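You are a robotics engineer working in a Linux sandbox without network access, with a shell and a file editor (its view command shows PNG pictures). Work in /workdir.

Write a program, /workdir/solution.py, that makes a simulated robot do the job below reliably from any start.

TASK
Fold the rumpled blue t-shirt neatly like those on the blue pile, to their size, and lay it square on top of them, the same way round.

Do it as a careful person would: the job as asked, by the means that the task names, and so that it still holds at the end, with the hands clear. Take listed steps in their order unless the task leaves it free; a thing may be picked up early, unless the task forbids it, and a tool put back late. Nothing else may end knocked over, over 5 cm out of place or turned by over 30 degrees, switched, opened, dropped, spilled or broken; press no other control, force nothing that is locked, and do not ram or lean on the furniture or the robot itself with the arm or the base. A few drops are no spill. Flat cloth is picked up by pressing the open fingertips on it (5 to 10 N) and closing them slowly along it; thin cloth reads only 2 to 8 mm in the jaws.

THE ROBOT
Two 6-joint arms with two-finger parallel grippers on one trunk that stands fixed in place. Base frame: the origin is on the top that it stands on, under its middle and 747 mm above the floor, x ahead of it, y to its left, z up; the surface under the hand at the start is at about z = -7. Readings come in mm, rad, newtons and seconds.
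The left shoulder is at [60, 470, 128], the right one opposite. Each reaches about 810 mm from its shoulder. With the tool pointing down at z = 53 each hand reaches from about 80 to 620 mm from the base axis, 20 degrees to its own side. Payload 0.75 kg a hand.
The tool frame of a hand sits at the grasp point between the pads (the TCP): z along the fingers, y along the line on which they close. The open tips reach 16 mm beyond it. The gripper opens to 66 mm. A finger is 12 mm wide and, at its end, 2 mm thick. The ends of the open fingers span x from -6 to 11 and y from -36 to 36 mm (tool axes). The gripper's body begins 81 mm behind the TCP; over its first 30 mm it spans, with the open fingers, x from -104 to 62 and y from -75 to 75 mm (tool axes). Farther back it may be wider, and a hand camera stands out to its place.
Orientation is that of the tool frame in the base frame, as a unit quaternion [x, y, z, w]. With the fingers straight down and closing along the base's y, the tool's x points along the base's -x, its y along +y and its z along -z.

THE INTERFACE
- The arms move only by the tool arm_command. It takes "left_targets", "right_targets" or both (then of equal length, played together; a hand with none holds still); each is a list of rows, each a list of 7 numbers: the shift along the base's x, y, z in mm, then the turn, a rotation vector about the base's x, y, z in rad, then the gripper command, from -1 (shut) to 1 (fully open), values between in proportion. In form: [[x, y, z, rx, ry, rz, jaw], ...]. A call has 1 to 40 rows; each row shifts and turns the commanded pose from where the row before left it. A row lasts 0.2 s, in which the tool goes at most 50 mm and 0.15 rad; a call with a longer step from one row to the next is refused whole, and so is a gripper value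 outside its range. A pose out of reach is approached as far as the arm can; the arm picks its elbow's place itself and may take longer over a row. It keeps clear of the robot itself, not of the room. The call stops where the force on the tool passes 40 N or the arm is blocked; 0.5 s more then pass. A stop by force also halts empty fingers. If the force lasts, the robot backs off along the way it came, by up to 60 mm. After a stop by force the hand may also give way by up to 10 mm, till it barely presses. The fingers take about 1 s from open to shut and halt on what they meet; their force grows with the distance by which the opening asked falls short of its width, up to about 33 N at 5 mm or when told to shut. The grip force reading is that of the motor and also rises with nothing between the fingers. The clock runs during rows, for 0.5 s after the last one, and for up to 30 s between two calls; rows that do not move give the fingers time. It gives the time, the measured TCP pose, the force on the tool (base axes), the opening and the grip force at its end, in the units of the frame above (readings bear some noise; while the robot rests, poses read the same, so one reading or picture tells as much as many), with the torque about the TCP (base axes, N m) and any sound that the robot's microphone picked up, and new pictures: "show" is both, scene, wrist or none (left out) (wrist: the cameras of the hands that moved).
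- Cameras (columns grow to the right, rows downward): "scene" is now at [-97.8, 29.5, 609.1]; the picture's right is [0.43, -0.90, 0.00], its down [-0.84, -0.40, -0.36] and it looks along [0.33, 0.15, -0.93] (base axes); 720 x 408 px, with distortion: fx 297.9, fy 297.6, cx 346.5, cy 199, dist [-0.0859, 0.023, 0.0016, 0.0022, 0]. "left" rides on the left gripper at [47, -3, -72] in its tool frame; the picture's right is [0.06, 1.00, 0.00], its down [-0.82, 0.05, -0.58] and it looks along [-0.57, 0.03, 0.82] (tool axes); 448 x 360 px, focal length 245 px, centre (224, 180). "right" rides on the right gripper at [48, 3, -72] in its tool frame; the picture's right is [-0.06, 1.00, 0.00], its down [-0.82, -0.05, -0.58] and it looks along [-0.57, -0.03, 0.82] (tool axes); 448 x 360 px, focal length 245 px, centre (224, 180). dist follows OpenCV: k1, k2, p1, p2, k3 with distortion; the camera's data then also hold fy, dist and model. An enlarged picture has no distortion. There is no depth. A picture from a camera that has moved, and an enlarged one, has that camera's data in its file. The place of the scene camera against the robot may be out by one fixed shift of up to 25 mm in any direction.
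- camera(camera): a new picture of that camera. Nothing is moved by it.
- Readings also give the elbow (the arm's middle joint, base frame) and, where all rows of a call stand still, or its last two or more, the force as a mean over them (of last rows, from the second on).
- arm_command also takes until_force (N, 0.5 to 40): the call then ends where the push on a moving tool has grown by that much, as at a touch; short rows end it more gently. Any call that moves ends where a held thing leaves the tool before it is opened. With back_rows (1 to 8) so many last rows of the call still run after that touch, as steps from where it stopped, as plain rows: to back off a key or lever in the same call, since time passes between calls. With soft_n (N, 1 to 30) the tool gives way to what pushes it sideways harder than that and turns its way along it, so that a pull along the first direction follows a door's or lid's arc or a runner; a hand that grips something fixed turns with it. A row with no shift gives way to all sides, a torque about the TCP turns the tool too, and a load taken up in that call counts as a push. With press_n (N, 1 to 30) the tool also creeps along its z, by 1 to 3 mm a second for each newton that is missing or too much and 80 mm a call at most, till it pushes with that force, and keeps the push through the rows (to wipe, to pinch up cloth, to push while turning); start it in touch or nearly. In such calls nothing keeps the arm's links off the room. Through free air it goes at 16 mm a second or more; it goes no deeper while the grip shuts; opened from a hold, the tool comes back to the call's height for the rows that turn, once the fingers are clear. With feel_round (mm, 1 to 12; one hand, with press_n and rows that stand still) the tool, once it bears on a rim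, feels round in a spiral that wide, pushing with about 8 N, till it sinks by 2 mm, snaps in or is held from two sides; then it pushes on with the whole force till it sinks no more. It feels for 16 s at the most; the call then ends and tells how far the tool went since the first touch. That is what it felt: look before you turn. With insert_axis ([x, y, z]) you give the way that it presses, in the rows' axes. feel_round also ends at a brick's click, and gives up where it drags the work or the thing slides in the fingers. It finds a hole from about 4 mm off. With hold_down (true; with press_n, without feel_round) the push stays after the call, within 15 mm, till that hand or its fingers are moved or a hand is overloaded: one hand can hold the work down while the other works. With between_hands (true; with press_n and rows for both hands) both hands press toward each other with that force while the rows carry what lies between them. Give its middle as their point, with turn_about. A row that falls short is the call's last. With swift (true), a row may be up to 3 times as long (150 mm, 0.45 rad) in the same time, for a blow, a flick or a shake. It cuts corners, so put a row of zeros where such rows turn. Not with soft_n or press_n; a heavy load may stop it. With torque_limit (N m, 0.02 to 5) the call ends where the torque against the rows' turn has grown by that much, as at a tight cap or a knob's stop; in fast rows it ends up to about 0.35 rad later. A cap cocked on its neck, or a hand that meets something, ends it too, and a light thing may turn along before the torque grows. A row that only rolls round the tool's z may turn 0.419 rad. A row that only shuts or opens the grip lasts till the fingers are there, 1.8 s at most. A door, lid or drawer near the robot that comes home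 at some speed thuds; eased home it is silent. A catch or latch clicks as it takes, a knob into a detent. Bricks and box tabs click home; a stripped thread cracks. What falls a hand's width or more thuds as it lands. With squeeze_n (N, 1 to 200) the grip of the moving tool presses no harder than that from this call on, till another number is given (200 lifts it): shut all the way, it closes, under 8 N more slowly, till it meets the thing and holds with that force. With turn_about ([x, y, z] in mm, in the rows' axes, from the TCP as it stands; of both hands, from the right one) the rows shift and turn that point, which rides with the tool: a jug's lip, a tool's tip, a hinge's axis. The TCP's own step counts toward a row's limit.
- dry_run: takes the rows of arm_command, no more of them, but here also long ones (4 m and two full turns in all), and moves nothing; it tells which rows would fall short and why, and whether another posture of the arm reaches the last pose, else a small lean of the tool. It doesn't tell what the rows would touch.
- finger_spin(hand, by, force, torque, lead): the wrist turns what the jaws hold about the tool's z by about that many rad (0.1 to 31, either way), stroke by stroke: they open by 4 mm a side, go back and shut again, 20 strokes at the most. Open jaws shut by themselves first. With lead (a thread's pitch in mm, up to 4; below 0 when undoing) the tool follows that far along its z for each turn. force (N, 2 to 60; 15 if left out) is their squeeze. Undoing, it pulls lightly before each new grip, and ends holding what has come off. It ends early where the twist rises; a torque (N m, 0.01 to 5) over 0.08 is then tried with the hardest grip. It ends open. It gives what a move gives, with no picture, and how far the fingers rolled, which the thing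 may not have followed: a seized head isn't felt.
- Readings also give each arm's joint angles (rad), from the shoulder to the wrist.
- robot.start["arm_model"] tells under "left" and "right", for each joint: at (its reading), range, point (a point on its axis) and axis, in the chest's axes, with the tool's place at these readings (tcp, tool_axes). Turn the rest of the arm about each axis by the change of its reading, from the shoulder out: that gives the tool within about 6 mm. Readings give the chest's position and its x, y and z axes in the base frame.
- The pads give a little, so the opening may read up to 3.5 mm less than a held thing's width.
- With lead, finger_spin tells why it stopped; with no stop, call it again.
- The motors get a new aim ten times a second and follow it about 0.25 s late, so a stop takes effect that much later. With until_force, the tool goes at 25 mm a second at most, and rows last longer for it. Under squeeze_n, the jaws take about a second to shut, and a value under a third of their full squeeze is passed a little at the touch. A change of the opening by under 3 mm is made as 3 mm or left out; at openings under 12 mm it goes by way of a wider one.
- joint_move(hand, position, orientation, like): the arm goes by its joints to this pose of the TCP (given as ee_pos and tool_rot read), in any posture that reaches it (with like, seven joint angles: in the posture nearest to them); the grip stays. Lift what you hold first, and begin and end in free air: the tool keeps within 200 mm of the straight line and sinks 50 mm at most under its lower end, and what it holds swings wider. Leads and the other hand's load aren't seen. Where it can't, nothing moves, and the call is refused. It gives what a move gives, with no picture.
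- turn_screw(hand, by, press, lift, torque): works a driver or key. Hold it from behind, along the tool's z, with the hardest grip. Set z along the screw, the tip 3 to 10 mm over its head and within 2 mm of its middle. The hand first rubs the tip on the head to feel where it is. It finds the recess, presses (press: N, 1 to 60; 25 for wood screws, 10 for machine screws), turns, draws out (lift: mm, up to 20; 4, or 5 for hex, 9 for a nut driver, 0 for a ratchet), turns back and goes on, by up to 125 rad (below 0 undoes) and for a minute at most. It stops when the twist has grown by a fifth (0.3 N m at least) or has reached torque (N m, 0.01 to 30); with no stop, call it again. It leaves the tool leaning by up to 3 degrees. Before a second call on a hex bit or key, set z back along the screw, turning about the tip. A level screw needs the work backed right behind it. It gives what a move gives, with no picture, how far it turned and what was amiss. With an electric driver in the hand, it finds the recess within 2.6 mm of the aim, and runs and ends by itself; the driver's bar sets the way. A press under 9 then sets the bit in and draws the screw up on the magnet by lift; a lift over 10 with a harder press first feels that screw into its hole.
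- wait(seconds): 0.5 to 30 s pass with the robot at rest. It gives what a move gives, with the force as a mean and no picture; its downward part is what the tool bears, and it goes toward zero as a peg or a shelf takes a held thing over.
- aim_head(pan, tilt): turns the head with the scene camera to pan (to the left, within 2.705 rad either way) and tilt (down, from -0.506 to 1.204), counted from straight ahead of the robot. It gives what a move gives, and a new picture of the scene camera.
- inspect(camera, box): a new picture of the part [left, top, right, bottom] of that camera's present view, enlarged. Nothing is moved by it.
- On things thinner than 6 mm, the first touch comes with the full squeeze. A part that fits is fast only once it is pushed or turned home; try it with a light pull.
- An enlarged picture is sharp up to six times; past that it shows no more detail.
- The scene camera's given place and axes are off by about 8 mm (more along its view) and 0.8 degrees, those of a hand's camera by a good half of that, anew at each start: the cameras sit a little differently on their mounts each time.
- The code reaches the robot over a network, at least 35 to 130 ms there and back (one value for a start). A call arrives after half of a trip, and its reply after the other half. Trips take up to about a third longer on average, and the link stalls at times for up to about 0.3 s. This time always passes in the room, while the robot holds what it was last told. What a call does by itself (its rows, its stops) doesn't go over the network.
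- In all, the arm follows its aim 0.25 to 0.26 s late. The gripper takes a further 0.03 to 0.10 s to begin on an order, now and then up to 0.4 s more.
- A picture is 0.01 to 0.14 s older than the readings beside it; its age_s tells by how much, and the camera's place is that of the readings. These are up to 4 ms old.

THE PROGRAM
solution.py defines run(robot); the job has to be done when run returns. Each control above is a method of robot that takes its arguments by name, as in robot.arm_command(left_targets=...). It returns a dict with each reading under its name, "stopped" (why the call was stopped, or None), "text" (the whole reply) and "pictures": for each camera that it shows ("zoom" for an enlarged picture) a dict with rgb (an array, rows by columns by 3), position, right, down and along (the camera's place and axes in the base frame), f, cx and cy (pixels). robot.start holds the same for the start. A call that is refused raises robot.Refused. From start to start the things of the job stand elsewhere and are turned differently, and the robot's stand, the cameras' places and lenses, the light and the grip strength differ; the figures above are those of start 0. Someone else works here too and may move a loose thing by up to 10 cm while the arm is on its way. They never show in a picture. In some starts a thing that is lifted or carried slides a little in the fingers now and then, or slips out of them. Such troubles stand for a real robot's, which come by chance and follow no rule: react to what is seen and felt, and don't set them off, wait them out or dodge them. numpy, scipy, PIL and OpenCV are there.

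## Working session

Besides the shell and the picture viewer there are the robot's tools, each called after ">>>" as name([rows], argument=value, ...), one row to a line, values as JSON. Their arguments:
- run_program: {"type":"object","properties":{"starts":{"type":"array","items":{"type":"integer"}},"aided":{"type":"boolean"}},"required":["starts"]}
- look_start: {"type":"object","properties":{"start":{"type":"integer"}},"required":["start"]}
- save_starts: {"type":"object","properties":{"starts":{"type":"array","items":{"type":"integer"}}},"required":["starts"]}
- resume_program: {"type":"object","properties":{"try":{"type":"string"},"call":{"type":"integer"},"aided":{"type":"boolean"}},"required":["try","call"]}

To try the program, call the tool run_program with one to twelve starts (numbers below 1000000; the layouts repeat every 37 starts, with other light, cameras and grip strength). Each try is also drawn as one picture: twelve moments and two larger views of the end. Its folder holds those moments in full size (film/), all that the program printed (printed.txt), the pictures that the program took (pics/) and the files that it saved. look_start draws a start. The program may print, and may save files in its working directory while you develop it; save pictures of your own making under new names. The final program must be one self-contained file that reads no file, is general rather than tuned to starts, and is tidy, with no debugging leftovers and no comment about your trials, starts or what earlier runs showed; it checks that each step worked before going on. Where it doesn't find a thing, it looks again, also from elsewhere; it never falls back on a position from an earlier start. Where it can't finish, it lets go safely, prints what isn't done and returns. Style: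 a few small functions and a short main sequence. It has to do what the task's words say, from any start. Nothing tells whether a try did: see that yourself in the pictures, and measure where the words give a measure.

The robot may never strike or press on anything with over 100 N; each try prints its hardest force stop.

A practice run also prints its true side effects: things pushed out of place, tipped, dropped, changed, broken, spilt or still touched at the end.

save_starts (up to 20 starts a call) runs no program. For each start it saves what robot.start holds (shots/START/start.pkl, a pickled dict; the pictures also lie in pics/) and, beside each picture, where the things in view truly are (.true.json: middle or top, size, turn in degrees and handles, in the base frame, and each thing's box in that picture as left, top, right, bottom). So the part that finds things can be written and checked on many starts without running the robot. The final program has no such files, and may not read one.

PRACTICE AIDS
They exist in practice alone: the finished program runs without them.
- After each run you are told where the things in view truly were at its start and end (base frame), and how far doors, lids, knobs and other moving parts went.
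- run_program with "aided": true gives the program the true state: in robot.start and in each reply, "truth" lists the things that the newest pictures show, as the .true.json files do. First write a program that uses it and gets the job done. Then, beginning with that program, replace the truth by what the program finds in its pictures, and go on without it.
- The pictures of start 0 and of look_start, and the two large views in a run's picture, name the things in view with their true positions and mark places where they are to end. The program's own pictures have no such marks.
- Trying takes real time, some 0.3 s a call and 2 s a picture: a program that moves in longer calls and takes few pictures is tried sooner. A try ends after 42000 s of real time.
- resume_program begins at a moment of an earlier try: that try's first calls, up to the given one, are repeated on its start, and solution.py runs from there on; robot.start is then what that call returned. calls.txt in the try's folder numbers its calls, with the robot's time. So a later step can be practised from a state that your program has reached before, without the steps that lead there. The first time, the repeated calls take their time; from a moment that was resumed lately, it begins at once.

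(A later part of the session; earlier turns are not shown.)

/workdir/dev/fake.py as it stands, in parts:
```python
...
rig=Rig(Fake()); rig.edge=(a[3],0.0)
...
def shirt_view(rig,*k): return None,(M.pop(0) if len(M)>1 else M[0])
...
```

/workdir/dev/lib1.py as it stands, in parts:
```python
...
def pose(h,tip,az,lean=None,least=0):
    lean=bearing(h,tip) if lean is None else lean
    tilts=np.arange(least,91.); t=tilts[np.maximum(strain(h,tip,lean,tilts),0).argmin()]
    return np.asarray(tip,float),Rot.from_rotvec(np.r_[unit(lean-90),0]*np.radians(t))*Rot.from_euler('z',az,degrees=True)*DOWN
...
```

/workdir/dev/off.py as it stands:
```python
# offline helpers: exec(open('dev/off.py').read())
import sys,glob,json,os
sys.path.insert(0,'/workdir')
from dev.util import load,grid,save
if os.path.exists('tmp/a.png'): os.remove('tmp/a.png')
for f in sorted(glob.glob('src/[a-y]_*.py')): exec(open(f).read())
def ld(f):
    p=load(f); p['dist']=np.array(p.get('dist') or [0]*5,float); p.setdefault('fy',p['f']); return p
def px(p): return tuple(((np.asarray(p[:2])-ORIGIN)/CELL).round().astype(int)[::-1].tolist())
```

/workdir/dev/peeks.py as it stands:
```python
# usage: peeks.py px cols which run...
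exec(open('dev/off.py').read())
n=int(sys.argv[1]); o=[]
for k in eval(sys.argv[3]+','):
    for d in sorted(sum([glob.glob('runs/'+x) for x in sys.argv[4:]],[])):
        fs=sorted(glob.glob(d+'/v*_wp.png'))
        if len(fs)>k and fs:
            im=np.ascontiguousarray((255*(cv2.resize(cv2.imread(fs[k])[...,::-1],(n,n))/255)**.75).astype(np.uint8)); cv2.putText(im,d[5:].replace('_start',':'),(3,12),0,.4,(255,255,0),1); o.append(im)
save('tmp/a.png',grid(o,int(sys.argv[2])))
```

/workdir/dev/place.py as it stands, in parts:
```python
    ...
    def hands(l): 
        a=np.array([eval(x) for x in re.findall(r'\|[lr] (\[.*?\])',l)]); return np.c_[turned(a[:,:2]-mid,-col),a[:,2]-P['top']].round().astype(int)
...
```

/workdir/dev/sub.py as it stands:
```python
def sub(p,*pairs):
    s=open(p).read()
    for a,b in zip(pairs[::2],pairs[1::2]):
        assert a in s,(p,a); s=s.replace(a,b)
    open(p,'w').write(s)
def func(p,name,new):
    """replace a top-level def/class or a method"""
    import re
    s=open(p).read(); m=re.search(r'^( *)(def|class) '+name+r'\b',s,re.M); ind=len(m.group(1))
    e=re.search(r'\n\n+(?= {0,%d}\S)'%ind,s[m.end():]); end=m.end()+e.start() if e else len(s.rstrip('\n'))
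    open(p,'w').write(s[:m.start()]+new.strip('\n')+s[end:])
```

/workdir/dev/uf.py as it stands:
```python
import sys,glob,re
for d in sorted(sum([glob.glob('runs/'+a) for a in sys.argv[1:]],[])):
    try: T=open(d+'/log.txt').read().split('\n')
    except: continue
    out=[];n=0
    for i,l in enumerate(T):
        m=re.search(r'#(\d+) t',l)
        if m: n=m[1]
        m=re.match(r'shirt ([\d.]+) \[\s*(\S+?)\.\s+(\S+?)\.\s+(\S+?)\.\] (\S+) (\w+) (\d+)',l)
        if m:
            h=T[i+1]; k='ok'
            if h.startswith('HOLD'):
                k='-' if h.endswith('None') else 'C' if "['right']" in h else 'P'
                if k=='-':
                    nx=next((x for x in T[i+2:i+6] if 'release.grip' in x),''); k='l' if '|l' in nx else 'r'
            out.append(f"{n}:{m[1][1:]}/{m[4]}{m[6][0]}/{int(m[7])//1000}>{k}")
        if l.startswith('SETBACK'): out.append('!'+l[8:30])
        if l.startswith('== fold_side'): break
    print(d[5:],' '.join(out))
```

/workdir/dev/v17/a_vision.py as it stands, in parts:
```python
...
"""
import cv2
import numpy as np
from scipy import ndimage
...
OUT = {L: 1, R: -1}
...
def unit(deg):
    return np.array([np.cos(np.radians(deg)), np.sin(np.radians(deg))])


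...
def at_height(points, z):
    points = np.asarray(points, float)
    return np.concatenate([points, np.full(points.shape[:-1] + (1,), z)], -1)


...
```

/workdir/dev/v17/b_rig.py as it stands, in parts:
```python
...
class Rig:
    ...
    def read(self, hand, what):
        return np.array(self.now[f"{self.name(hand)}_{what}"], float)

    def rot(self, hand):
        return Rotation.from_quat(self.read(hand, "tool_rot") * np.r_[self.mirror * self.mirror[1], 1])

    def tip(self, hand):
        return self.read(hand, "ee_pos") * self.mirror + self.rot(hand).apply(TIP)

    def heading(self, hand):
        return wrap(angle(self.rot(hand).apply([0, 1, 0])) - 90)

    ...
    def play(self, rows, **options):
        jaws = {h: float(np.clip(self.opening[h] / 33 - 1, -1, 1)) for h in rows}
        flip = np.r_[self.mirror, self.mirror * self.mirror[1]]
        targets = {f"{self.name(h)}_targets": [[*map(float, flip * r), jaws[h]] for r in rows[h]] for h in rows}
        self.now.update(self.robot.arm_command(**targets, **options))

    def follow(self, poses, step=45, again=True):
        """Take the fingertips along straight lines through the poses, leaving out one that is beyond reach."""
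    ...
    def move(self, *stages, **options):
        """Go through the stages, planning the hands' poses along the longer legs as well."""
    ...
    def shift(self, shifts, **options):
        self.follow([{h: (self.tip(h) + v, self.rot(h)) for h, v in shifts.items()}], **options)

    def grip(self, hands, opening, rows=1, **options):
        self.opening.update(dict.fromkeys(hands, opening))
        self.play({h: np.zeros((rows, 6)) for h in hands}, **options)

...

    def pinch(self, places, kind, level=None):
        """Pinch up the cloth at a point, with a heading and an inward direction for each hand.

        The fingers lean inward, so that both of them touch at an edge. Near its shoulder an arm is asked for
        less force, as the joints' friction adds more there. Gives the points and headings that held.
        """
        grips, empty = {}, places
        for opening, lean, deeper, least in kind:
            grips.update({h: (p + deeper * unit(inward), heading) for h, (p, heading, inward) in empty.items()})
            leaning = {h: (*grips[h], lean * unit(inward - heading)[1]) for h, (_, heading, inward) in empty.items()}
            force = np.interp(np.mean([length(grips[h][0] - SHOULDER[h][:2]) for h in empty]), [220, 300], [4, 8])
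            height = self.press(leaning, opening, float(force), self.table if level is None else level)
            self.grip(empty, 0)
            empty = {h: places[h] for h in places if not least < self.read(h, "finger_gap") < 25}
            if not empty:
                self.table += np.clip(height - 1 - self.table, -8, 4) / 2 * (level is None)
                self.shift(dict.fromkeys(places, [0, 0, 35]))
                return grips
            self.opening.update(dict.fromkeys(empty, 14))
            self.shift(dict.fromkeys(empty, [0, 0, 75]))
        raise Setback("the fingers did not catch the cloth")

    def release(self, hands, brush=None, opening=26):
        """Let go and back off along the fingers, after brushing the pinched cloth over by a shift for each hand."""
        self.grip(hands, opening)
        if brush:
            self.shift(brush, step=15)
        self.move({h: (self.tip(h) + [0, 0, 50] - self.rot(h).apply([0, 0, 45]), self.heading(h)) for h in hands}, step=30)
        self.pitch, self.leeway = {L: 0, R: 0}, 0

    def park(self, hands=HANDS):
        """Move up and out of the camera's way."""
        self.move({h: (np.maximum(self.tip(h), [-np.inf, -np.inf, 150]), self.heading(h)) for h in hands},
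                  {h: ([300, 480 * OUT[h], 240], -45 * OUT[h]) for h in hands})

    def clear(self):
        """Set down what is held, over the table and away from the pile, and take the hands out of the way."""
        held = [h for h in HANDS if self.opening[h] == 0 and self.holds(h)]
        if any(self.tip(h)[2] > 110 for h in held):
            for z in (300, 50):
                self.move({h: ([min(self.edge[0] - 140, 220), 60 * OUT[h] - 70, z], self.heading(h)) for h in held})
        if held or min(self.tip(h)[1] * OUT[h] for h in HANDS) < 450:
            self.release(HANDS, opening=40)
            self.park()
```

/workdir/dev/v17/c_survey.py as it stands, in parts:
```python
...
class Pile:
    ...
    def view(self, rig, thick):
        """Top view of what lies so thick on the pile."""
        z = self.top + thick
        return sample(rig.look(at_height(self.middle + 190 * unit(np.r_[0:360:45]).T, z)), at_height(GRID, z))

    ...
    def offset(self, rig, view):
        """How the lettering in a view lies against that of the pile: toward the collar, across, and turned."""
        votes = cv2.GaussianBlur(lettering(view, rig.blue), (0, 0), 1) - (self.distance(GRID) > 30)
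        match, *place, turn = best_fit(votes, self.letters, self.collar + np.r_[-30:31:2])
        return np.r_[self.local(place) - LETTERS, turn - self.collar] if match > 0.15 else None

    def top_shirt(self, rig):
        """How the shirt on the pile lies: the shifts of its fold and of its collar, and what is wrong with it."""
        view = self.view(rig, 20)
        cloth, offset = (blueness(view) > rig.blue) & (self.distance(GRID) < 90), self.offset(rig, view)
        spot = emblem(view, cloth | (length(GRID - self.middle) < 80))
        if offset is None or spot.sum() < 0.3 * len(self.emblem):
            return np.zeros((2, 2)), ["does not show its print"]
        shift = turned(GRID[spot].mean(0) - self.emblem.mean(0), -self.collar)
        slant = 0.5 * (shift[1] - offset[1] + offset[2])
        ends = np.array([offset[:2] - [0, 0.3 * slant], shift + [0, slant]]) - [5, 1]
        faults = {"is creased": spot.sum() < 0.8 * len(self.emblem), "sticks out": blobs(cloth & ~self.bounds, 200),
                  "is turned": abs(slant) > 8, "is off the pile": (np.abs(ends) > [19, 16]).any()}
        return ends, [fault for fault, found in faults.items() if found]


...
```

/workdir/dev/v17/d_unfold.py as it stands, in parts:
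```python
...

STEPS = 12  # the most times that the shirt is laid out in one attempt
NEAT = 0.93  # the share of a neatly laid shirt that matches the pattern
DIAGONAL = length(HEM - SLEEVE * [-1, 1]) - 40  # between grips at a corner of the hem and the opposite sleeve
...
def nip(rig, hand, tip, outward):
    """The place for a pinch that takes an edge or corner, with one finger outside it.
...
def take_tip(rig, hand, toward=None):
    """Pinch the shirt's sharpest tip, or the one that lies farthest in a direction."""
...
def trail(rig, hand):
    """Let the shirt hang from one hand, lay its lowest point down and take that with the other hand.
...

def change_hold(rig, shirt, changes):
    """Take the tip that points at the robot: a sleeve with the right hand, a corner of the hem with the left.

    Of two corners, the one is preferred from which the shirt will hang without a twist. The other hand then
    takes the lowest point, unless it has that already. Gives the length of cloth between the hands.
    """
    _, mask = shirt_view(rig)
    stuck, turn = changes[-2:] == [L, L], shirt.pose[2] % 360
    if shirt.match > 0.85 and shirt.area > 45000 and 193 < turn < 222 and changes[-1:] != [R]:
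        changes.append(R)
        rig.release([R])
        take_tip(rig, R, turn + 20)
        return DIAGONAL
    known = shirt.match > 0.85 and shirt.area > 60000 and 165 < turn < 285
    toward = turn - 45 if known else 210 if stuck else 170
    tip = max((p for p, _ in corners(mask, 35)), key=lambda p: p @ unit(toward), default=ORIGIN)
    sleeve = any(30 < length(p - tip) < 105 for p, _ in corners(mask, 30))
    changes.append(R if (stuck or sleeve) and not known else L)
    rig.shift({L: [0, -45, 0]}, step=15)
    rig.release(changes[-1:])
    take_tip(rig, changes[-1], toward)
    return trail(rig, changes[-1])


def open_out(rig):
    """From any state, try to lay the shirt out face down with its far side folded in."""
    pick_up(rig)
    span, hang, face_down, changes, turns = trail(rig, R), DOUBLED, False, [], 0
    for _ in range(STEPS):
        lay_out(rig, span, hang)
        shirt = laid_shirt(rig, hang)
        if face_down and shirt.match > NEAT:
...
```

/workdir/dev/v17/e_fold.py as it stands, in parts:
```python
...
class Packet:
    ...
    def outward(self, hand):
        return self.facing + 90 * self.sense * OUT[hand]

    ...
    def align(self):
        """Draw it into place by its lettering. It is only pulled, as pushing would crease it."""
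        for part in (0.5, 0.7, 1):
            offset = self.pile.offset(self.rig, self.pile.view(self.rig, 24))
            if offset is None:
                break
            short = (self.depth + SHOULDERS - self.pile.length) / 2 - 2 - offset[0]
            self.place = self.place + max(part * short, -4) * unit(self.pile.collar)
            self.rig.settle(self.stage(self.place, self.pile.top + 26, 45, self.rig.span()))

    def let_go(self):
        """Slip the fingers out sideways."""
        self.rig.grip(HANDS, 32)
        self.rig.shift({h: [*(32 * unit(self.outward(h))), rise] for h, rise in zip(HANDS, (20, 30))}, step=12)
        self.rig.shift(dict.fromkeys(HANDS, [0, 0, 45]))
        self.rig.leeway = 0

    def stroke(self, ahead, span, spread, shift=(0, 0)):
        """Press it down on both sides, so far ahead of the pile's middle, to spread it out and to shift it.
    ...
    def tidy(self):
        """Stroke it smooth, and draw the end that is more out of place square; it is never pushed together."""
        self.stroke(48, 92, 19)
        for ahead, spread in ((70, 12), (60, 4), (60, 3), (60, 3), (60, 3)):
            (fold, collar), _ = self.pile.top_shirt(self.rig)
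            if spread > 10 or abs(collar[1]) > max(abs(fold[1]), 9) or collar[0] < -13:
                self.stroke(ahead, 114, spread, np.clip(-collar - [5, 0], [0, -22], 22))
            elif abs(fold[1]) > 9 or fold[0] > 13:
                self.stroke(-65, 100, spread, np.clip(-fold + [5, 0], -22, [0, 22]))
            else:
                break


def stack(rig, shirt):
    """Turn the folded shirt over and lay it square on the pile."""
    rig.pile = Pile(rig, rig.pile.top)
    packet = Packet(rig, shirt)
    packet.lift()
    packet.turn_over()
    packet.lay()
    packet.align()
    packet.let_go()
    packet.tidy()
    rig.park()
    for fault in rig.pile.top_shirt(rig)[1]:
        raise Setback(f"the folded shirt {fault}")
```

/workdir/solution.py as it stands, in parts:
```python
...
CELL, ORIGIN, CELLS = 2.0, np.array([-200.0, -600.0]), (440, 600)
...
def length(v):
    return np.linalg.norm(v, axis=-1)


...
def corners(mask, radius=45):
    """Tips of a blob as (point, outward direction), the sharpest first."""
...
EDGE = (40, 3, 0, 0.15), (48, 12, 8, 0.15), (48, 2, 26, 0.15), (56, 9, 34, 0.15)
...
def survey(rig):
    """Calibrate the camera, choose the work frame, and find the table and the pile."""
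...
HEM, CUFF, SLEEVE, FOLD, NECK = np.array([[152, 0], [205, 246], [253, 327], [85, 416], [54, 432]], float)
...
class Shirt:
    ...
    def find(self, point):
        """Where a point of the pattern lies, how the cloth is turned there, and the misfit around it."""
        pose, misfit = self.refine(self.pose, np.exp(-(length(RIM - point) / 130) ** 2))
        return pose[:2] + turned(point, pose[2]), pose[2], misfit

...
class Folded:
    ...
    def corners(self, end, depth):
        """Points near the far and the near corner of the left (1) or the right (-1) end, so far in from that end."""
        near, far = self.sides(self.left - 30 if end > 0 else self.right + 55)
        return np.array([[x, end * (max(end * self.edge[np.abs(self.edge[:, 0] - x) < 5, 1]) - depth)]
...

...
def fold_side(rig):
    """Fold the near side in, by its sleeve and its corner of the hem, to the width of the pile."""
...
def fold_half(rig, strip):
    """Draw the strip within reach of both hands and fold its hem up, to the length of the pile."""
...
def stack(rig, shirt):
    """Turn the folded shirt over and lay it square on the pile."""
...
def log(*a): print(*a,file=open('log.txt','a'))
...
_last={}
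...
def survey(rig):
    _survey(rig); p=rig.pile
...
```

```bash
cd /workdir && cat dev/sub.py && cat > tmp/ed.py <<'E'
exec(open('dev/sub.py').read())
def rep(f,a,b):
    s=open('src/'+f).read(); assert s.count(a)==1,(f,a,s.count(a)); open('src/'+f,'w').write(s.replace(a,b))
rep('a_vision.py','import cv2\n','from contextlib import suppress\n\nimport cv2\n')
rep('b_rig.py','''        """Move up and out of the camera's way."""
        self.move({h: (np.maximum(self.tip(h), [-np.inf, -np.inf, 150]), self.heading(h)) for h in hands},
                  {h: ([300, 480 * OUT[h], 240], -45 * OUT[h]) for h in hands})
''','''        """Move up and out of the camera's way; an arm that is stuck at its limits goes by its joints."""
        try:
            self.move({h: (np.maximum(self.tip(h), [-np.inf, -np.inf, 150]), self.heading(h)) for h in hands},
                      {h: ([300, 480 * OUT[h], 240], -45 * OUT[h]) for h in hands})
        except Setback:
            for name in map(self.name, hands):
                self.now.update(self.robot.joint_move(hand=name, position=[320, 480 * OUT[name], 260],
                                                      orientation=[0, 1, 0, 0], like=[0, -0.3, 0, 1.8, 0, 1.7, 0]))
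''')
rep('b_rig.py','''            self.release(HANDS, opening=40)
''','''            with suppress(Setback):
                self.release(HANDS, opening=40)
''')
rep('b_rig.py','''            self.grip(empty, 0)
''','''            self.ease(empty)
            self.grip(empty, 0)
''')
rep('b_rig.py','''    def pinch(self''','''    def ease(self, hands):
        """Take back a push that is so hard that the fingers would jam as they close."""
        for _ in range(2):
            pushes = {h: self.read(h, "force")[2] for h in hands}
            if max(pushes.values()) > 22:
                self.play({h: [[0, 0, np.clip((push - 16) / 5, 0, 4), 0, 0, 0]] for h, push in pushes.items()})

    def pinch(self''')
rep('d_unfold.py','STEPS = 12','STEPS = 9')
rep('d_unfold.py','''    if shirt.match > 0.85 and shirt.area > 45000 and 193 < turn < 222 and changes[-1:] != [R]:
        changes.append(R)
        rig.release([R])
        take_tip(rig, R, turn + 20)
        return DIAGONAL
''','''    for hand, least, most, toward in ((R, 193, 222, turn + 20), (L, 258, 285, turn - 135)):
        if shirt.match > 0.85 and shirt.area > 45000 and least < turn < most and changes[-1:] != [hand]:
            changes.append(hand)
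            rig.release([hand])
            take_tip(rig, hand, toward)
            return DIAGONAL
''')
rep('c_survey.py','self.view(rig, 20)','self.view(rig, 26)')
rep('c_survey.py',' - [5, 1]',' - [8, 0]')
rep('c_survey.py','[19, 16]','[18, 16]')
rep('e_fold.py','self.pile.length) / 2 - 2 - offset[0]','self.pile.length) / 2 + 4 - offset[0]')
rep('e_fold.py','self.rig, 24))','self.rig, 28))')
rep('e_fold.py','''        self.rig.shift({h: [*(32 * unit(self.outward(h))), rise] for h, rise in zip(HANDS, (20, 30))}, step=12)
        self.rig.shift(dict.fromkeys(HANDS, [0, 0, 45]))
''','''        places = {h: self.rig.tip(h)[:2] for h in HANDS}
        for out, up, step in ((12, 35, 12), (32, 48, 12), (32, 90, 45)):
            self.rig.follow([{h: (at_height(p + out * unit(self.outward(h)), self.pile.top + up), self.rig.rot(h))
                              for h, p in places.items()}], step)
''')
rep('e_fold.py','''            (fold, collar), _ = self.pile.top_shirt(self.rig)
            if spread > 10 or abs(collar[1]) > max(abs(fold[1]), 9) or collar[0] < -13:
                self.stroke(ahead, 114, spread, np.clip(-collar - [5, 0], [0, -22], 22))
            elif abs(fold[1]) > 9 or fold[0] > 13:
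                self.stroke(-65, 100, spread, np.clip(-fold + [5, 0], -22, [0, 22]))
''','''            (fold, collar), faults = self.pile.top_shirt(self.rig)
            if spread < 10 and {"is creased", "does not show its print"} & set(faults):
                self.stroke(15, 128, 15)
            elif spread > 10 or abs(collar[1]) > max(abs(fold[1]), 9) or collar[0] < -12:
                self.stroke(ahead, 114, spread, np.clip(-collar - [3, 0], [0, -22], 22))
            elif abs(fold[1]) > 9 or fold[0] > 12:
                self.stroke(-65, 100, spread, np.clip(-fold + [3, 0], -22, [0, 22]))
''')
rep('e_fold.py','''    packet.tidy()
''','''    with suppress(Setback):
        packet.tidy()
''')
E
python3 tmp/ed.py; cat > dev/rep.py <<'E'
def rep(f,a,b):
    s=open('src/'+f).read(); assert s.count(a)==1,(f,a,s.count(a)); open('src/'+f,'w').write(s.replace(a,b))
E
python3 dev/seq.py 4 0.7 065_start258:33:36 065_start251:32:35 065_start236:33:36 064_start195:33:36
```

```text
def sub(p,*pairs):
    s=open(p).read()
    for a,b in zip(pairs[::2],pairs[1::2]):
        assert a in s,(p,a); s=s.replace(a,b)
    open(p,'w').write(s)
def func(p,name,new):
    """replace a top-level def/class or a method"""
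    import re
    s=open(p).read(); m=re.search(r'^( *)(def|class) '+name+r'\b',s,re.M); ind=len(m.group(1))
    e=re.search(r'\n\n+(?= {0,%d}\S)'%ind,s[m.end():]); end=m.end()+e.start() if e else len(s.rstrip('\n'))
    open(p,'w').write(s[:m.start()]+new.strip('\n')+s[end:])
```

View /workdir/tmp/a.png

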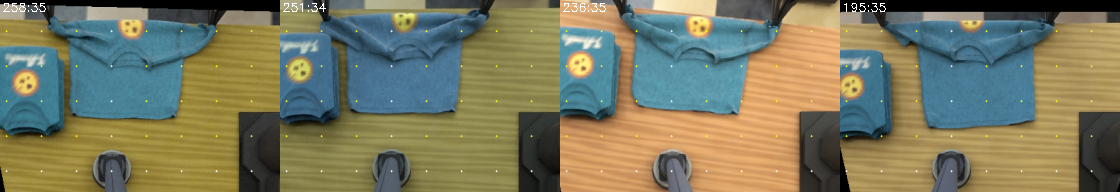

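```bash
cd /workdir && cat > tmp/ed.py <<'E'
exec(open('dev/sub.py').read()); exec(open('dev/rep.py').read())
func('src/d_unfold.py','change_hold','''
def change_hold(rig, shirt, changes):
    """Work toward a hold by a corner of the hem in the left hand and the opposite sleeve in the right.

    Where the shirt lies open and one hand has its part already, the other takes its own. Otherwise one hand
    takes the tip that points at the robot, and the other the lowest point of the shirt as it hangs from there.
    Gives the length of cloth between the hands.
    """
    _, mask = shirt_view(rig)
    stuck, turn = changes[-2:] == [L, L], shirt.pose[2] % 360
    lies_open = shirt.match > 0.85 and shirt.area > 43000
    if lies_open and 193 < turn < 222 and changes[-1:] != [R]:
        changes.append(R)
        rig.release([R])
        take_tip(rig, R, turn + 20)
        return DIAGONAL
    rig.shift({L: [0, -45, 0]}, step=15)
    if lies_open and 258 < turn < 285:
        corner = nip(rig, L, shirt.find([18 - HEM[0], 0])[0], turn - 100)
        rig.release([L])
        rig.pinch({L: corner}, EDGE)
        return DIAGONAL - 10
    known = lies_open and shirt.area > 60000 and 165 < turn < 258
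    toward = turn - 45 if known else 210 if stuck else 170
    tip = max((p for p, _ in corners(mask, 35)), key=lambda p: p @ unit(toward), default=ORIGIN)
    sleeve = any(30 < length(p - tip) < 105 for p, _ in corners(mask, 30)) or lies_open and 35 < turn < 65
    changes.append(R if (stuck or sleeve) and not known else L)
    rig.release(changes[-1:])
    take_tip(rig, changes[-1], toward)
    return trail(rig, changes[-1])
''')
E
python3 tmp/ed.py; cat > dev/j7.py <<'E'
def job(rig):
    for k in range(8):
        try:
            if rig.pile is None: survey(rig)
            open_out(rig)
            log('== fold_side'); s=fold_side(rig)
            log('== fold_half'); p=fold_half(rig,s)
            log('== stack'); stack(rig,p)
            log('FULL',_last.get('full')); return log('DONE')
        except Setback as e:
            log('SETBACK',e)
            if rig.now['time']>420: return
E
python3 dev/fake.py 176 200 186 420 -q | tail -3; python3 dev/mk.py dev/j7.py; mkdir -p dev/v18; cp src/*.py dev/v18/; grep -c "def ease" solution.py; tail -14 solution.py
```

```text
trail
clear
ok
1
    r=_ts(s,rig); log('TOP',r[0].round().astype(int).tolist(),r[1]); return r
Pile.top_shirt=_t
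def job(rig):
    for k in range(8):
        try:
            if rig.pile is None: survey(rig)
            open_out(rig)
            log('== fold_side'); s=fold_side(rig)
            log('== fold_half'); p=fold_half(rig,s)
            log('== stack'); stack(rig,p)
            log('FULL',_last.get('full')); return log('DONE')
        except Setback as e:
            log('SETBACK',e)
            if rig.now['time']>420: return
```

>>> run_program(starts=[254,259,268,274,276,279,280,281,284,287,290,293], aided=true)

```text
start 254: the program ran to its end; ended at 302 s after 158 calls; force stops 0; side effects: none; picture: runs/067_start254/film.png
truly, at the start (base frame, mm): rumpled blue t-shirt middle [201.0, -236.0, 23.0], its own corners (two of the hem, then the upper outer ends) [[182.0, -235.0, -2.0], [231.0, -280.0, -1.0], [262.0, -309.0, 3.0], [116.0, -185.0, -2.0]], the middle of its top edge [234.0, -346.0, -1.0], 24% lying open; folded blue t-shirt middle [122.0, 195.0, 49.0], turned 95.0 degrees; folded blue t-shirt middle [109.0, 195.0, 28.0], turned 96.0 degrees; folded blue t-shirt middle [118.0, 192.0, 7.0], turned 93.0 degrees
truly, at the end (base frame, mm): rumpled blue t-shirt middle [128.0, 179.0, 73.0], its own corners (two of the hem, then the upper outer ends) [[38.0, 126.0, 65.0], [56.0, 179.0, 69.0], [104.0, 133.0, 77.0], [122.0, 194.0, 71.0]], the middle of its top edge [21.0, 153.0, 62.0], 26% lying open; folded blue t-shirt middle [121.0, 195.0, 49.0], turned 95.0 degrees; folded blue t-shirt middle [109.0, 195.0, 28.0], turned 96.0 degrees; folded blue t-shirt middle [118.0, 192.0, 7.0], turned 93.0 degrees

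start 259: the program ran to its end; ended at 329 s after 166 calls; force stops 0; side effects: none; picture: runs/067_start259/film.png
truly, at the start (base frame, mm): rumpled blue t-shirt middle [189.0, 171.0, 17.0], its own corners (two of the hem, then the upper outer ends) [[205.0, 160.0, -7.0], [186.0, 224.0, -7.0], [173.0, 264.0, -3.0], [236.0, 83.0, -8.0]], the middle of its top edge [217.0, 282.0, -7.0], 24% lying open; folded blue t-shirt middle [135.0, -229.0, 44.0], turned -93.0 degrees; folded blue t-shirt middle [148.0, -231.0, 22.0], turned -92.0 degrees; folded blue t-shirt middle [139.0, -227.0, 2.0], turned -94.0 degrees
truly, at the end (base frame, mm): rumpled blue t-shirt middle [120.0, -232.0, 68.0], its own corners (two of the hem, then the upper outer ends) [[216.0, -232.0, 59.0], [188.0, -270.0, 64.0], [135.0, -187.0, 63.0], [145.0, -270.0, 78.0]], the middle of its top edge [224.0, -229.0, 67.0], 26% lying open; folded blue t-shirt middle [135.0, -229.0, 44.0], turned -93.0 degrees; folded blue t-shirt middle [148.0, -231.0, 22.0], turned -92.0 degrees; folded blue t-shirt middle [139.0, -227.0, 2.0], turned -94.0 degrees

start 268: the program ran to its end; ended at 434 s after 235 calls; force stops 0; side effects: none; picture: runs/067_start268/film.png
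truly, at the start (base frame, mm): rumpled blue t-shirt middle [225.0, 192.0, 25.0], its own corners (two of the hem, then the upper outer ends) [[241.0, 181.0, 0.0], [223.0, 245.0, 0.0], [210.0, 286.0, 4.0], [271.0, 104.0, 0.0]], the middle of its top edge [254.0, 303.0, 0.0], 23% lying open; folded blue t-shirt middle [160.0, -225.0, 51.0], turned -94.0 degrees; folded blue t-shirt middle [173.0, -226.0, 30.0], turned -92.0 degrees; folded blue t-shirt middle [165.0, -223.0, 9.0], turned -95.0 degrees
truly, at the end (base frame, mm): rumpled blue t-shirt middle [149.0, -208.0, 72.0], its own corners (two of the hem, then the upper outer ends) [[266.0, -156.0, 61.0], [224.0, -262.0, 72.0], [162.0, -206.0, 66.0], [174.0, -240.0, 81.0]], the middle of its top edge [249.0, -233.0, 65.0], 28% lying open; folded blue t-shirt middle [171.0, -225.0, 30.0], turned -93.0 degrees; folded blue t-shirt middle [157.0, -222.0, 51.0], turned -95.0 degrees; folded blue t-shirt middle [164.0, -222.0, 9.0], turned -95.0 degrees

start 274: the program ran to its end; ended at 440 s after 245 calls; force stops 1, the hardest at 53 N; side effects: none; picture: runs/067_start274/film.png
truly, at the start (base frame, mm): rumpled blue t-shirt middle [161.0, 225.0, 21.0], its own corners (two of the hem, then the upper outer ends) [[176.0, 214.0, -4.0], [160.0, 279.0, -4.0], [150.0, 320.0, 0.0], [203.0, 136.0, -4.0]], the middle of its top edge [194.0, 336.0, -4.0], 24% lying open; folded blue t-shirt middle [179.0, -178.0, 47.0], turned -83.0 degrees; folded blue t-shirt middle [192.0, -177.0, 26.0], turned -82.0 degrees; folded blue t-shirt middle [183.0, -175.0, 5.0], turned -85.0 degrees
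truly, at the end (base frame, mm): rumpled blue t-shirt middle [164.0, -177.0, 70.0], its own corners (two of the hem, then the upper outer ends) [[245.0, -160.0, 65.0], [241.0, -205.0, 65.0], [189.0, -128.0, 73.0], [205.0, -190.0, 79.0]], the middle of its top edge [276.0, -166.0, 59.0], 29% lying open; folded blue t-shirt middle [179.0, -179.0, 47.0], turned -84.0 degrees; folded blue t-shirt middle [192.0, -178.0, 26.0], turned -83.0 degrees; folded blue t-shirt middle [183.0, -176.0, 5.0], turned -85.0 degrees

start 276: the program ran to its end; ended at 296 s after 154 calls; force stops 0; side effects: none; picture: runs/067_start276/film.png
truly, at the start (base frame, mm): rumpled blue t-shirt middle [283.0, -221.0, 18.0], its own corners (two of the hem, then the upper outer ends) [[264.0, -224.0, -7.0], [321.0, -258.0, -7.0], [358.0, -278.0, -3.0], [189.0, -189.0, -7.0]], the middle of its top edge [339.0, -321.0, -7.0], 24% lying open; folded blue t-shirt middle [209.0, 201.0, 44.0], turned 95.0 degrees; folded blue t-shirt middle [196.0, 201.0, 23.0], turned 96.0 degrees; folded blue t-shirt middle [205.0, 198.0, 2.0], turned 93.0 degrees
truly, at the end (base frame, mm): rumpled blue t-shirt middle [216.0, 191.0, 66.0], its own corners (two of the hem, then the upper outer ends) [[130.0, 135.0, 59.0], [140.0, 191.0, 61.0], [196.0, 136.0, 70.0], [188.0, 235.0, 63.0]], the middle of its top edge [110.0, 154.0, 60.0], 26% lying open; folded blue t-shirt middle [209.0, 203.0, 44.0], turned 95.0 degrees; folded blue t-shirt middle [196.0, 203.0, 23.0], turned 96.0 degrees; folded blue t-shirt middle [205.0, 200.0, 2.0], turned 93.0 degrees

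start 279: the program ran to its end; ended at 740 s after 366 calls; force stops 0; side effects: shop shirt is still touched; picture: runs/067_start279/film.png
truly, at the start (base frame, mm): rumpled blue t-shirt middle [240.0, -166.0, 17.0], its own corners (two of the hem, then the upper outer ends) [[223.0, -156.0, -8.0], [248.0, -219.0, -8.0], [263.0, -258.0, -4.0], [186.0, -83.0, -8.0]], the middle of its top edge [222.0, -279.0, -8.0], 24% lying open; folded blue t-shirt middle [168.0, 249.0, 43.0], turned 91.0 degrees; folded blue t-shirt middle [155.0, 250.0, 22.0], turned 92.0 degrees; folded blue t-shirt middle [164.0, 246.0, 1.0], turned 90.0 degrees
truly, at the end (base frame, mm): rumpled blue t-shirt middle [193.0, -199.0, -1.0], its own corners (two of the hem, then the upper outer ends) [[86.0, 28.0, -7.0], [340.0, 20.0, 8.0], [168.0, -282.0, 3.0], [6.0, -323.0, -6.0]], the middle of its top edge [197.0, -392.0, -6.0], 73% lying open; folded blue t-shirt middle [163.0, 247.0, 1.0], turned 90.0 degrees; folded blue t-shirt middle [155.0, 250.0, 22.0], turned 92.0 degrees; folded blue t-shirt middle [167.0, 250.0, 43.0], turned 91.0 degrees

start 280: the program ran to its end; ended at 302 s after 147 calls; force stops 0; side effects: none; picture: runs/067_start280/film.png
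truly, at the start (base frame, mm): rumpled blue t-shirt middle [231.0, -124.0, 25.0], its own corners (two of the hem, then the upper outer ends) [[213.0, -121.0, 1.0], [257.0, -171.0, 1.0], [285.0, -202.0, 5.0], [152.0, -65.0, 0.0]], the middle of its top edge [254.0, -237.0, 1.0], 24% lying open; folded blue t-shirt middle [190.0, 246.0, 51.0], turned 93.0 degrees; folded blue t-shirt middle [176.0, 246.0, 30.0], turned 94.0 degrees; folded blue t-shirt middle [185.0, 243.0, 10.0], turned 91.0 degrees
truly, at the end (base frame, mm): rumpled blue t-shirt middle [184.0, 243.0, 77.0], its own corners (two of the hem, then the upper outer ends) [[91.0, 227.0, 66.0], [98.0, 260.0, 66.0], [159.0, 199.0, 79.0], [157.0, 300.0, 73.0]], the middle of its top edge [80.0, 220.0, 63.0], 24% lying open; folded blue t-shirt middle [189.0, 246.0, 51.0], turned 93.0 degrees; folded blue t-shirt middle [176.0, 246.0, 30.0], turned 94.0 degrees; folded blue t-shirt middle [185.0, 243.0, 10.0], turned 91.0 degrees

start 281: the program ran to its end; ended at 624 s after 327 calls; force stops 0; side effects: none; picture: runs/067_start281/film.png
truly, at the start (base frame, mm): rumpled blue t-shirt middle [235.0, -209.0, 17.0], its own corners (two of the hem, then the upper outer ends) [[221.0, -196.0, -8.0], [228.0, -262.0, -8.0], [234.0, -304.0, -4.0], [205.0, -115.0, -8.0]], the middle of its top edge [188.0, -314.0, -8.0], 24% lying open; folded blue t-shirt middle [202.0, 172.0, 43.0], turned 90.0 degrees; folded blue t-shirt middle [189.0, 173.0, 22.0], turned 91.0 degrees
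truly, at the end (base frame, mm): rumpled blue t-shirt middle [201.0, 155.0, 68.0], its own corners (two of the hem, then the upper outer ends) [[114.0, 130.0, 59.0], [118.0, 206.0, 60.0], [181.0, 115.0, 72.0], [190.0, 212.0, 68.0]], the middle of its top edge [87.0, 153.0, 58.0], 25% lying open; folded blue t-shirt middle [200.0, 167.0, 43.0], turned 88.0 degrees; folded blue t-shirt middle [189.0, 170.0, 22.0], turned 90.0 degrees; folded blue t-shirt middle [197.0, 169.0, 1.0], turned 89.0 degrees

start 284: the program ran to its end; ended at 302 s after 144 calls; force stops 0; side effects: none; picture: runs/067_start284/film.png
truly, at the start (base frame, mm): rumpled blue t-shirt middle [173.0, -183.0, 23.0], its own corners (two of the hem, then the upper outer ends) [[156.0, -173.0, -1.0], [181.0, -235.0, -1.0], [198.0, -274.0, 3.0], [118.0, -100.0, -2.0]], the middle of its top edge [157.0, -297.0, -1.0], 24% lying open; folded blue t-shirt middle [216.0, 209.0, 49.0], turned 89.0 degrees; folded blue t-shirt middle [203.0, 210.0, 28.0], turned 91.0 degrees; folded blue t-shirt middle [212.0, 207.0, 8.0], turned 88.0 degrees
truly, at the end (base frame, mm): rumpled blue t-shirt middle [215.0, 212.0, 74.0], its own corners (two of the hem, then the upper outer ends) [[140.0, 232.0, 72.0], [129.0, 257.0, 62.0], [190.0, 165.0, 78.0], [184.0, 240.0, 70.0]], the middle of its top edge [103.0, 193.0, 61.0], 26% lying open; folded blue t-shirt middle [216.0, 210.0, 49.0], turned 89.0 degrees; folded blue t-shirt middle [203.0, 210.0, 28.0], turned 91.0 degrees; folded blue t-shirt middle [212.0, 207.0, 8.0], turned 88.0 degrees

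start 287: the program ran to its end; ended at 323 s after 159 calls; force stops 0; side effects: none; picture: runs/067_start287/film.png
truly, at the start (base frame, mm): rumpled blue t-shirt middle [199.0, -179.0, 24.0], its own corners (two of the hem, then the upper outer ends) [[182.0, -172.0, 0.0], [213.0, -231.0, 0.0], [232.0, -268.0, 4.0], [138.0, -102.0, 0.0]], the middle of its top edge [193.0, -294.0, 0.0], 24% lying open; folded blue t-shirt middle [199.0, 168.0, 51.0], turned 93.0 degrees; folded blue t-shirt middle [186.0, 169.0, 29.0], turned 94.0 degrees
truly, at the end (base frame, mm): rumpled blue t-shirt middle [202.0, 172.0, 76.0], its own corners (two of the hem, then the upper outer ends) [[128.0, 112.0, 71.0], [123.0, 181.0, 68.0], [170.0, 128.0, 87.0], [170.0, 227.0, 76.0]], the middle of its top edge [97.0, 146.0, 69.0], 24% lying open; folded blue t-shirt middle [198.0, 169.0, 51.0], turned 93.0 degrees; folded blue t-shirt middle [185.0, 169.0, 29.0], turned 94.0 degrees; folded blue t-shirt middle [194.0, 166.0, 9.0], turned 92.0 degrees

start 290: the program ran to its end; ended at 721 s after 375 calls; force stops 0; side effects: none; picture: runs/067_start290/film.png
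truly, at the start (base frame, mm): rumpled blue t-shirt middle [147.0, -218.0, 21.0], its own corners (two of the hem, then the upper outer ends) [[130.0, -209.0, -4.0], [159.0, -270.0, -4.0], [177.0, -308.0, 0.0], [88.0, -138.0, -4.0]], the middle of its top edge [137.0, -332.0, -4.0], 24% lying open; folded blue t-shirt middle [229.0, 207.0, 47.0], turned 84.0 degrees; folded blue t-shirt middle [217.0, 210.0, 26.0], turned 85.0 degrees; folded blue t-shirt middle [225.0, 205.0, 5.0], turned 82.0 degrees
truly, at the end (base frame, mm): rumpled blue t-shirt middle [220.0, 198.0, 70.0], its own corners (two of the hem, then the upper outer ends) [[147.0, 192.0, 78.0], [122.0, 208.0, 75.0], [220.0, 149.0, 71.0], [199.0, 235.0, 69.0]], the middle of its top edge [129.0, 196.0, 76.0], 25% lying open; folded blue t-shirt middle [227.0, 202.0, 47.0], turned 82.0 degrees; folded blue t-shirt middle [217.0, 207.0, 26.0], turned 84.0 degrees; folded blue t-shirt middle [225.0, 205.0, 5.0], turned 83.0 degrees

start 293: the program ran to its end; ended at 321 s after 167 calls; force stops 0; side effects: none; picture: runs/067_start293/film.png
truly, at the start (base frame, mm): rumpled blue t-shirt middle [179.0, -214.0, 17.0], its own corners (two of the hem, then the upper outer ends) [[164.0, -203.0, -8.0], [181.0, -267.0, -8.0], [193.0, -308.0, -4.0], [134.0, -126.0, -8.0]], the middle of its top edge [150.0, -325.0, -8.0], 24% lying open; folded blue t-shirt middle [233.0, 211.0, 43.0], turned 85.0 degrees; folded blue t-shirt middle [220.0, 213.0, 22.0], turned 86.0 degrees; folded blue t-shirt middle [229.0, 209.0, 1.0], turned 83.0 degrees
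truly, at the end (base frame, mm): rumpled blue t-shirt middle [235.0, 202.0, 65.0], its own corners (two of the hem, then the upper outer ends) [[134.0, 148.0, 62.0], [154.0, 227.0, 59.0], [195.0, 183.0, 66.0], [230.0, 238.0, 61.0]], the middle of its top edge [155.0, 194.0, 62.0], 27% lying open; folded blue t-shirt middle [233.0, 211.0, 43.0], turned 85.0 degrees; folded blue t-shirt middle [220.0, 214.0, 22.0], turned 86.0 degrees; folded blue t-shirt middle [228.0, 210.0, 1.0], turned 83.0 degrees
```

```bash
cd /workdir; python3 dev/uf.py '067_*'; python3 dev/brief.py '067_*' | cut -c1-900; python3 dev/peeks.py 170 6 0,-1 '067_*'
```

```text
067_start254 35:.95/133u/67>C 46:.95/189d/87>P 58:.96/185u/79>P 70:.95/187d/79>ok
067_start259 34:.97/208d/65>r 47:.98/128u/73>C 58:.98/190d/98>P 69:.98/179u/88>P 80:.98/181d/82>ok
067_start268 32:.95/203d/61>r 47:.95/127u/63>C 59:.95/184d/90>P 71:.94/182u/76>P 83:.96/184d/73>ok
067_start274 33:.87/274d/11>l 63:.89/29d/45>l 91:.96/203d/58>r 109:.98/129u/73>C 120:.99/180d/92>P 131:.96/178u/86>P 143:.97/179d/82>ok
067_start276 33:.97/138u/70>C 44:.94/193d/89>P 55:.96/186u/76>P 67:.98/187d/78>ok
067_start279 35:.88/229u/22>r 62:.97/41u/64>r 89:.98/122u/68>C 100:.97/178d/90>P 118:.97/162u/74>P 130:.98/170u/81>ok
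067_start280 33:.97/133u/72>C 45:.96/190d/92>P 57:.97/183u/81>P 69:.98/184d/81>ok
067_start281 34:.84/87u/19>l 62:.99/130d/65>C 73:.92/177u/77>P 85:.93/181d/80>P 96:.96/182u/77>P 108:.9/189d/74>l 135:.95/207d/61>r 149:.84/65d/38>l 177:.87/198d/48>r !the shirt does not lie 204:.97/131u/73>C 215:.93/184d/87>P 227:.95/177u/78>P 239:.94/181d/79>ok
067_start284 32:.97/129u/72>C 43:.97/185d/92>P 55:.95/180u/85>P 66:.98/181d/83>ok
067_start287 32:.97/272d/67>l 45:.96/132u/62>C 56:.97/187d/91>P 68:.98/183u/81>P 80:.98/181d/84>ok
067_start290 32:.86/236u/19>l 60:.94/204d/45>r 75:.97/126d/61>C 86:.88/184u/77>P 98:.9/183d/68>P 115:.91/187u/69>l !the shirt slipped out  180:.83/191u/47>l 208:.86/290d/43>r 235:.91/44d/67>r 262:.96/264u/72>l 275:.96/125d/74>C 287:.96/179u/86>P 299:.98/179d/89>ok
067_start293 35:.97/127u/68>C 46:.98/181d/95>P 58:.97/175u/85>P 70:.98/174d/80>ok
067:254 STOP#1 stopped in row 14 (left hand): E364 .95F .95T .96T .95 [169 422 0.92] [178 221 0.89] [[0,-4],[-3,14]]n37 [[0,-4],[-1,10]]n35 [[-1,-6],[-1,8]]n33 [[-1,-6],[-1,8]]n33 [ 7 -4 8] emblem 0.89 [7 1] out 0.0 c [-6,17] neck [103,33] mid/top 14.0 39.0 #157 t302 DONE;
067:259 ME636 .97x .98F .98T .98T .98 [168 426 0.92] [177 215 0.92] [[-9,11],[-10,4]]n12 [[-5,12],[-6,-3]]n-2 [[-8,-1],[-10,-9]]n-5 [[-8,-1],[-10,-9]]n-5 [ 0 -2 -6] emblem 1.06 [-2 -5] out 0.0 c [-15,4] neck [89,-5] mid/top 14.0 36.0 #165 t328 DONE;
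067:268 ME652 .95x .95F .95T .94T .96 [176 417 0.9] [184 210 0.92] [[1,-61],[-6,-26]]n-3 [[6,-60],[-1,-20]]n0 [[-2,-50],[-7,-22]]n4 [[-2,-46],[-8,-21]]n7 [[-3,-33],[-11,-15]]n10 [[-4,-44],[-11,-32]]n4 [ 4 -43 4] emblem 0.81 [ -3 -37] out 840.0 c [-10,-15] neck [91,4] mid/top 11.0 34.0 #204 t388 SETBACK the folded shirt sticks out; PM232 press.touch.grip [-2 3 -1 0] #235 t434 SETBACK the fingers did not catch the cloth;
067:274 ME644 .87x .89x .96x STOP#100 stopped in row 1 (left hand): .98F .99T .96T .97 [174 424 0.91] [176 226 0.93] [[-8,20],[-5,28]]n26 [[3,17],[2,-9]]n-9 [[-2,-8],[-2,-12]]n-9 [[0,-6],[0,-9]]n-3 [[0,-6],[0,-9]]n-3 [ 8 -7 -4] emblem 1.06 [ 8 -7] out 0.0 c [-15,-4] neck [98,-3] mid/top 13.0 40.0 #244 t440 DONE;
067:276 E448 .97F .94T .96T .98 [163 425 0.92] [167 221 0.91] [[-1,-19],[1,-4]]n31 [[1,-18],[4,4]]n39 [[3,-3],[2,8]]n40 [[3,-3],[2,8]]n40 [11 -2 4] emblem 0.99 [10 3] out 0.0 c [-6,13] neck [103,40] mid/top 12.0 33.0 #153 t296 DONE;
067:279 E372 .88x .97x .98F .97T .97T .98 [184 431 0.88] 195 222 0.82 #164 t334 SETBACK a fold did not come out neat; .77x .89x .78x .96F .83x .96x .97x .96F .98T #366 t740 SETBACK the shirt does not lie open;
067:280 E428 .97F .96T .97T .98 [159 418 0.93] [160 218 0.89] [[3,2],[4,-7]]n14 [[5,1],[7,0]]n20 [[5,1],[8,0]]n20 [13 0 -6] emblem 1.0 [16 2] out 0.0 c [5,3] neck [110,20] mid/top 16.0 41.0 #146 t302 DONE;
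067:281 E428 .84x .99F .92T .93T .96T .9x .95x .84x .87x #188 t349 SETBACK the shirt does not lie open; .97F .93T .95T .94 [164 426 0.92] PM265 fold_half.move [-1 -4 0 -2] [167 218 0.89] [[-3,-11],[-2,1]]n17 [[-3,-11],[-1,3]]n20 [[3,0],[0,3]]n18 [[3,0],[-1,3]]n18 [11 0 -2] emblem 0.99 [7 3] out 0.0 c [-1,12] neck [112,18] mid/top 15.0 40.0 #326 t624 DONE;
067:284 E440 .97F .97T .95T .98 [168 428 0.85] [169 222 0.9] [[2,-2],[3,-12]]n0 [[8,2],[9,4]]n19 [[8,2],[9,4]]n19 [16 2 -2] emblem 0.9 [17 4] out 4.0 c [1,-2] neck [113,19] mid/top 15.0 44.0 #143 t302 DONE;
067:287 E440 .97x .96F .97T .98T .98 [167 428 0.89] [174 217 0.89] [[-5,-11],[-7,-6]]n2 [[0,-9],[1,1]]n18 [[0,-9],[1,1]]n18 [ 8 -7 6] emblem 0.81 [ 9 -4] out 0.0 c [-4,-3] neck [102,18] mid/top 15.0 41.0 #158 t322 DONE;
067:290 E428 .86x .94x .97F .88T .9T .91x STOP#148 stopped in row 5 (right hand): #148 t285 SETBACK the shirt slipped out of the fingers; PM151 open_out.pick_up.move [-1 -5 0 -3] .83x .86x .91x .96x .96F .96T .98 [165 427 0.96] [179 214 0.91] [[1,-5],[2,16]]n21 [[3,-6],[1,7]]n20 [[3,-6],[1,7]]n20 [11 -4 10] emblem 1.11 [ 9 -0] out 0.0 c [6,5] neck [96,20] mid/top 13.0 36.0 #374 t721 DONE;
067:293 E436 .97F .98T .97T .98 [182 426 0.88] [184 214 0.91] [[1,-33],[1,2]]n21 [[1,-33],[2,2]]n23 [[2,-10],[-2,2]]n24 [[-1,-1],[-4,5]]n24 [[-1,-1],[-4,5]]n24 [ 7 -0 4] emblem 0.96 [4 2] out 0.0 c [-3,9] neck [76,24] mid/top 12.0 31.0 #166 t321 DONE;
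```

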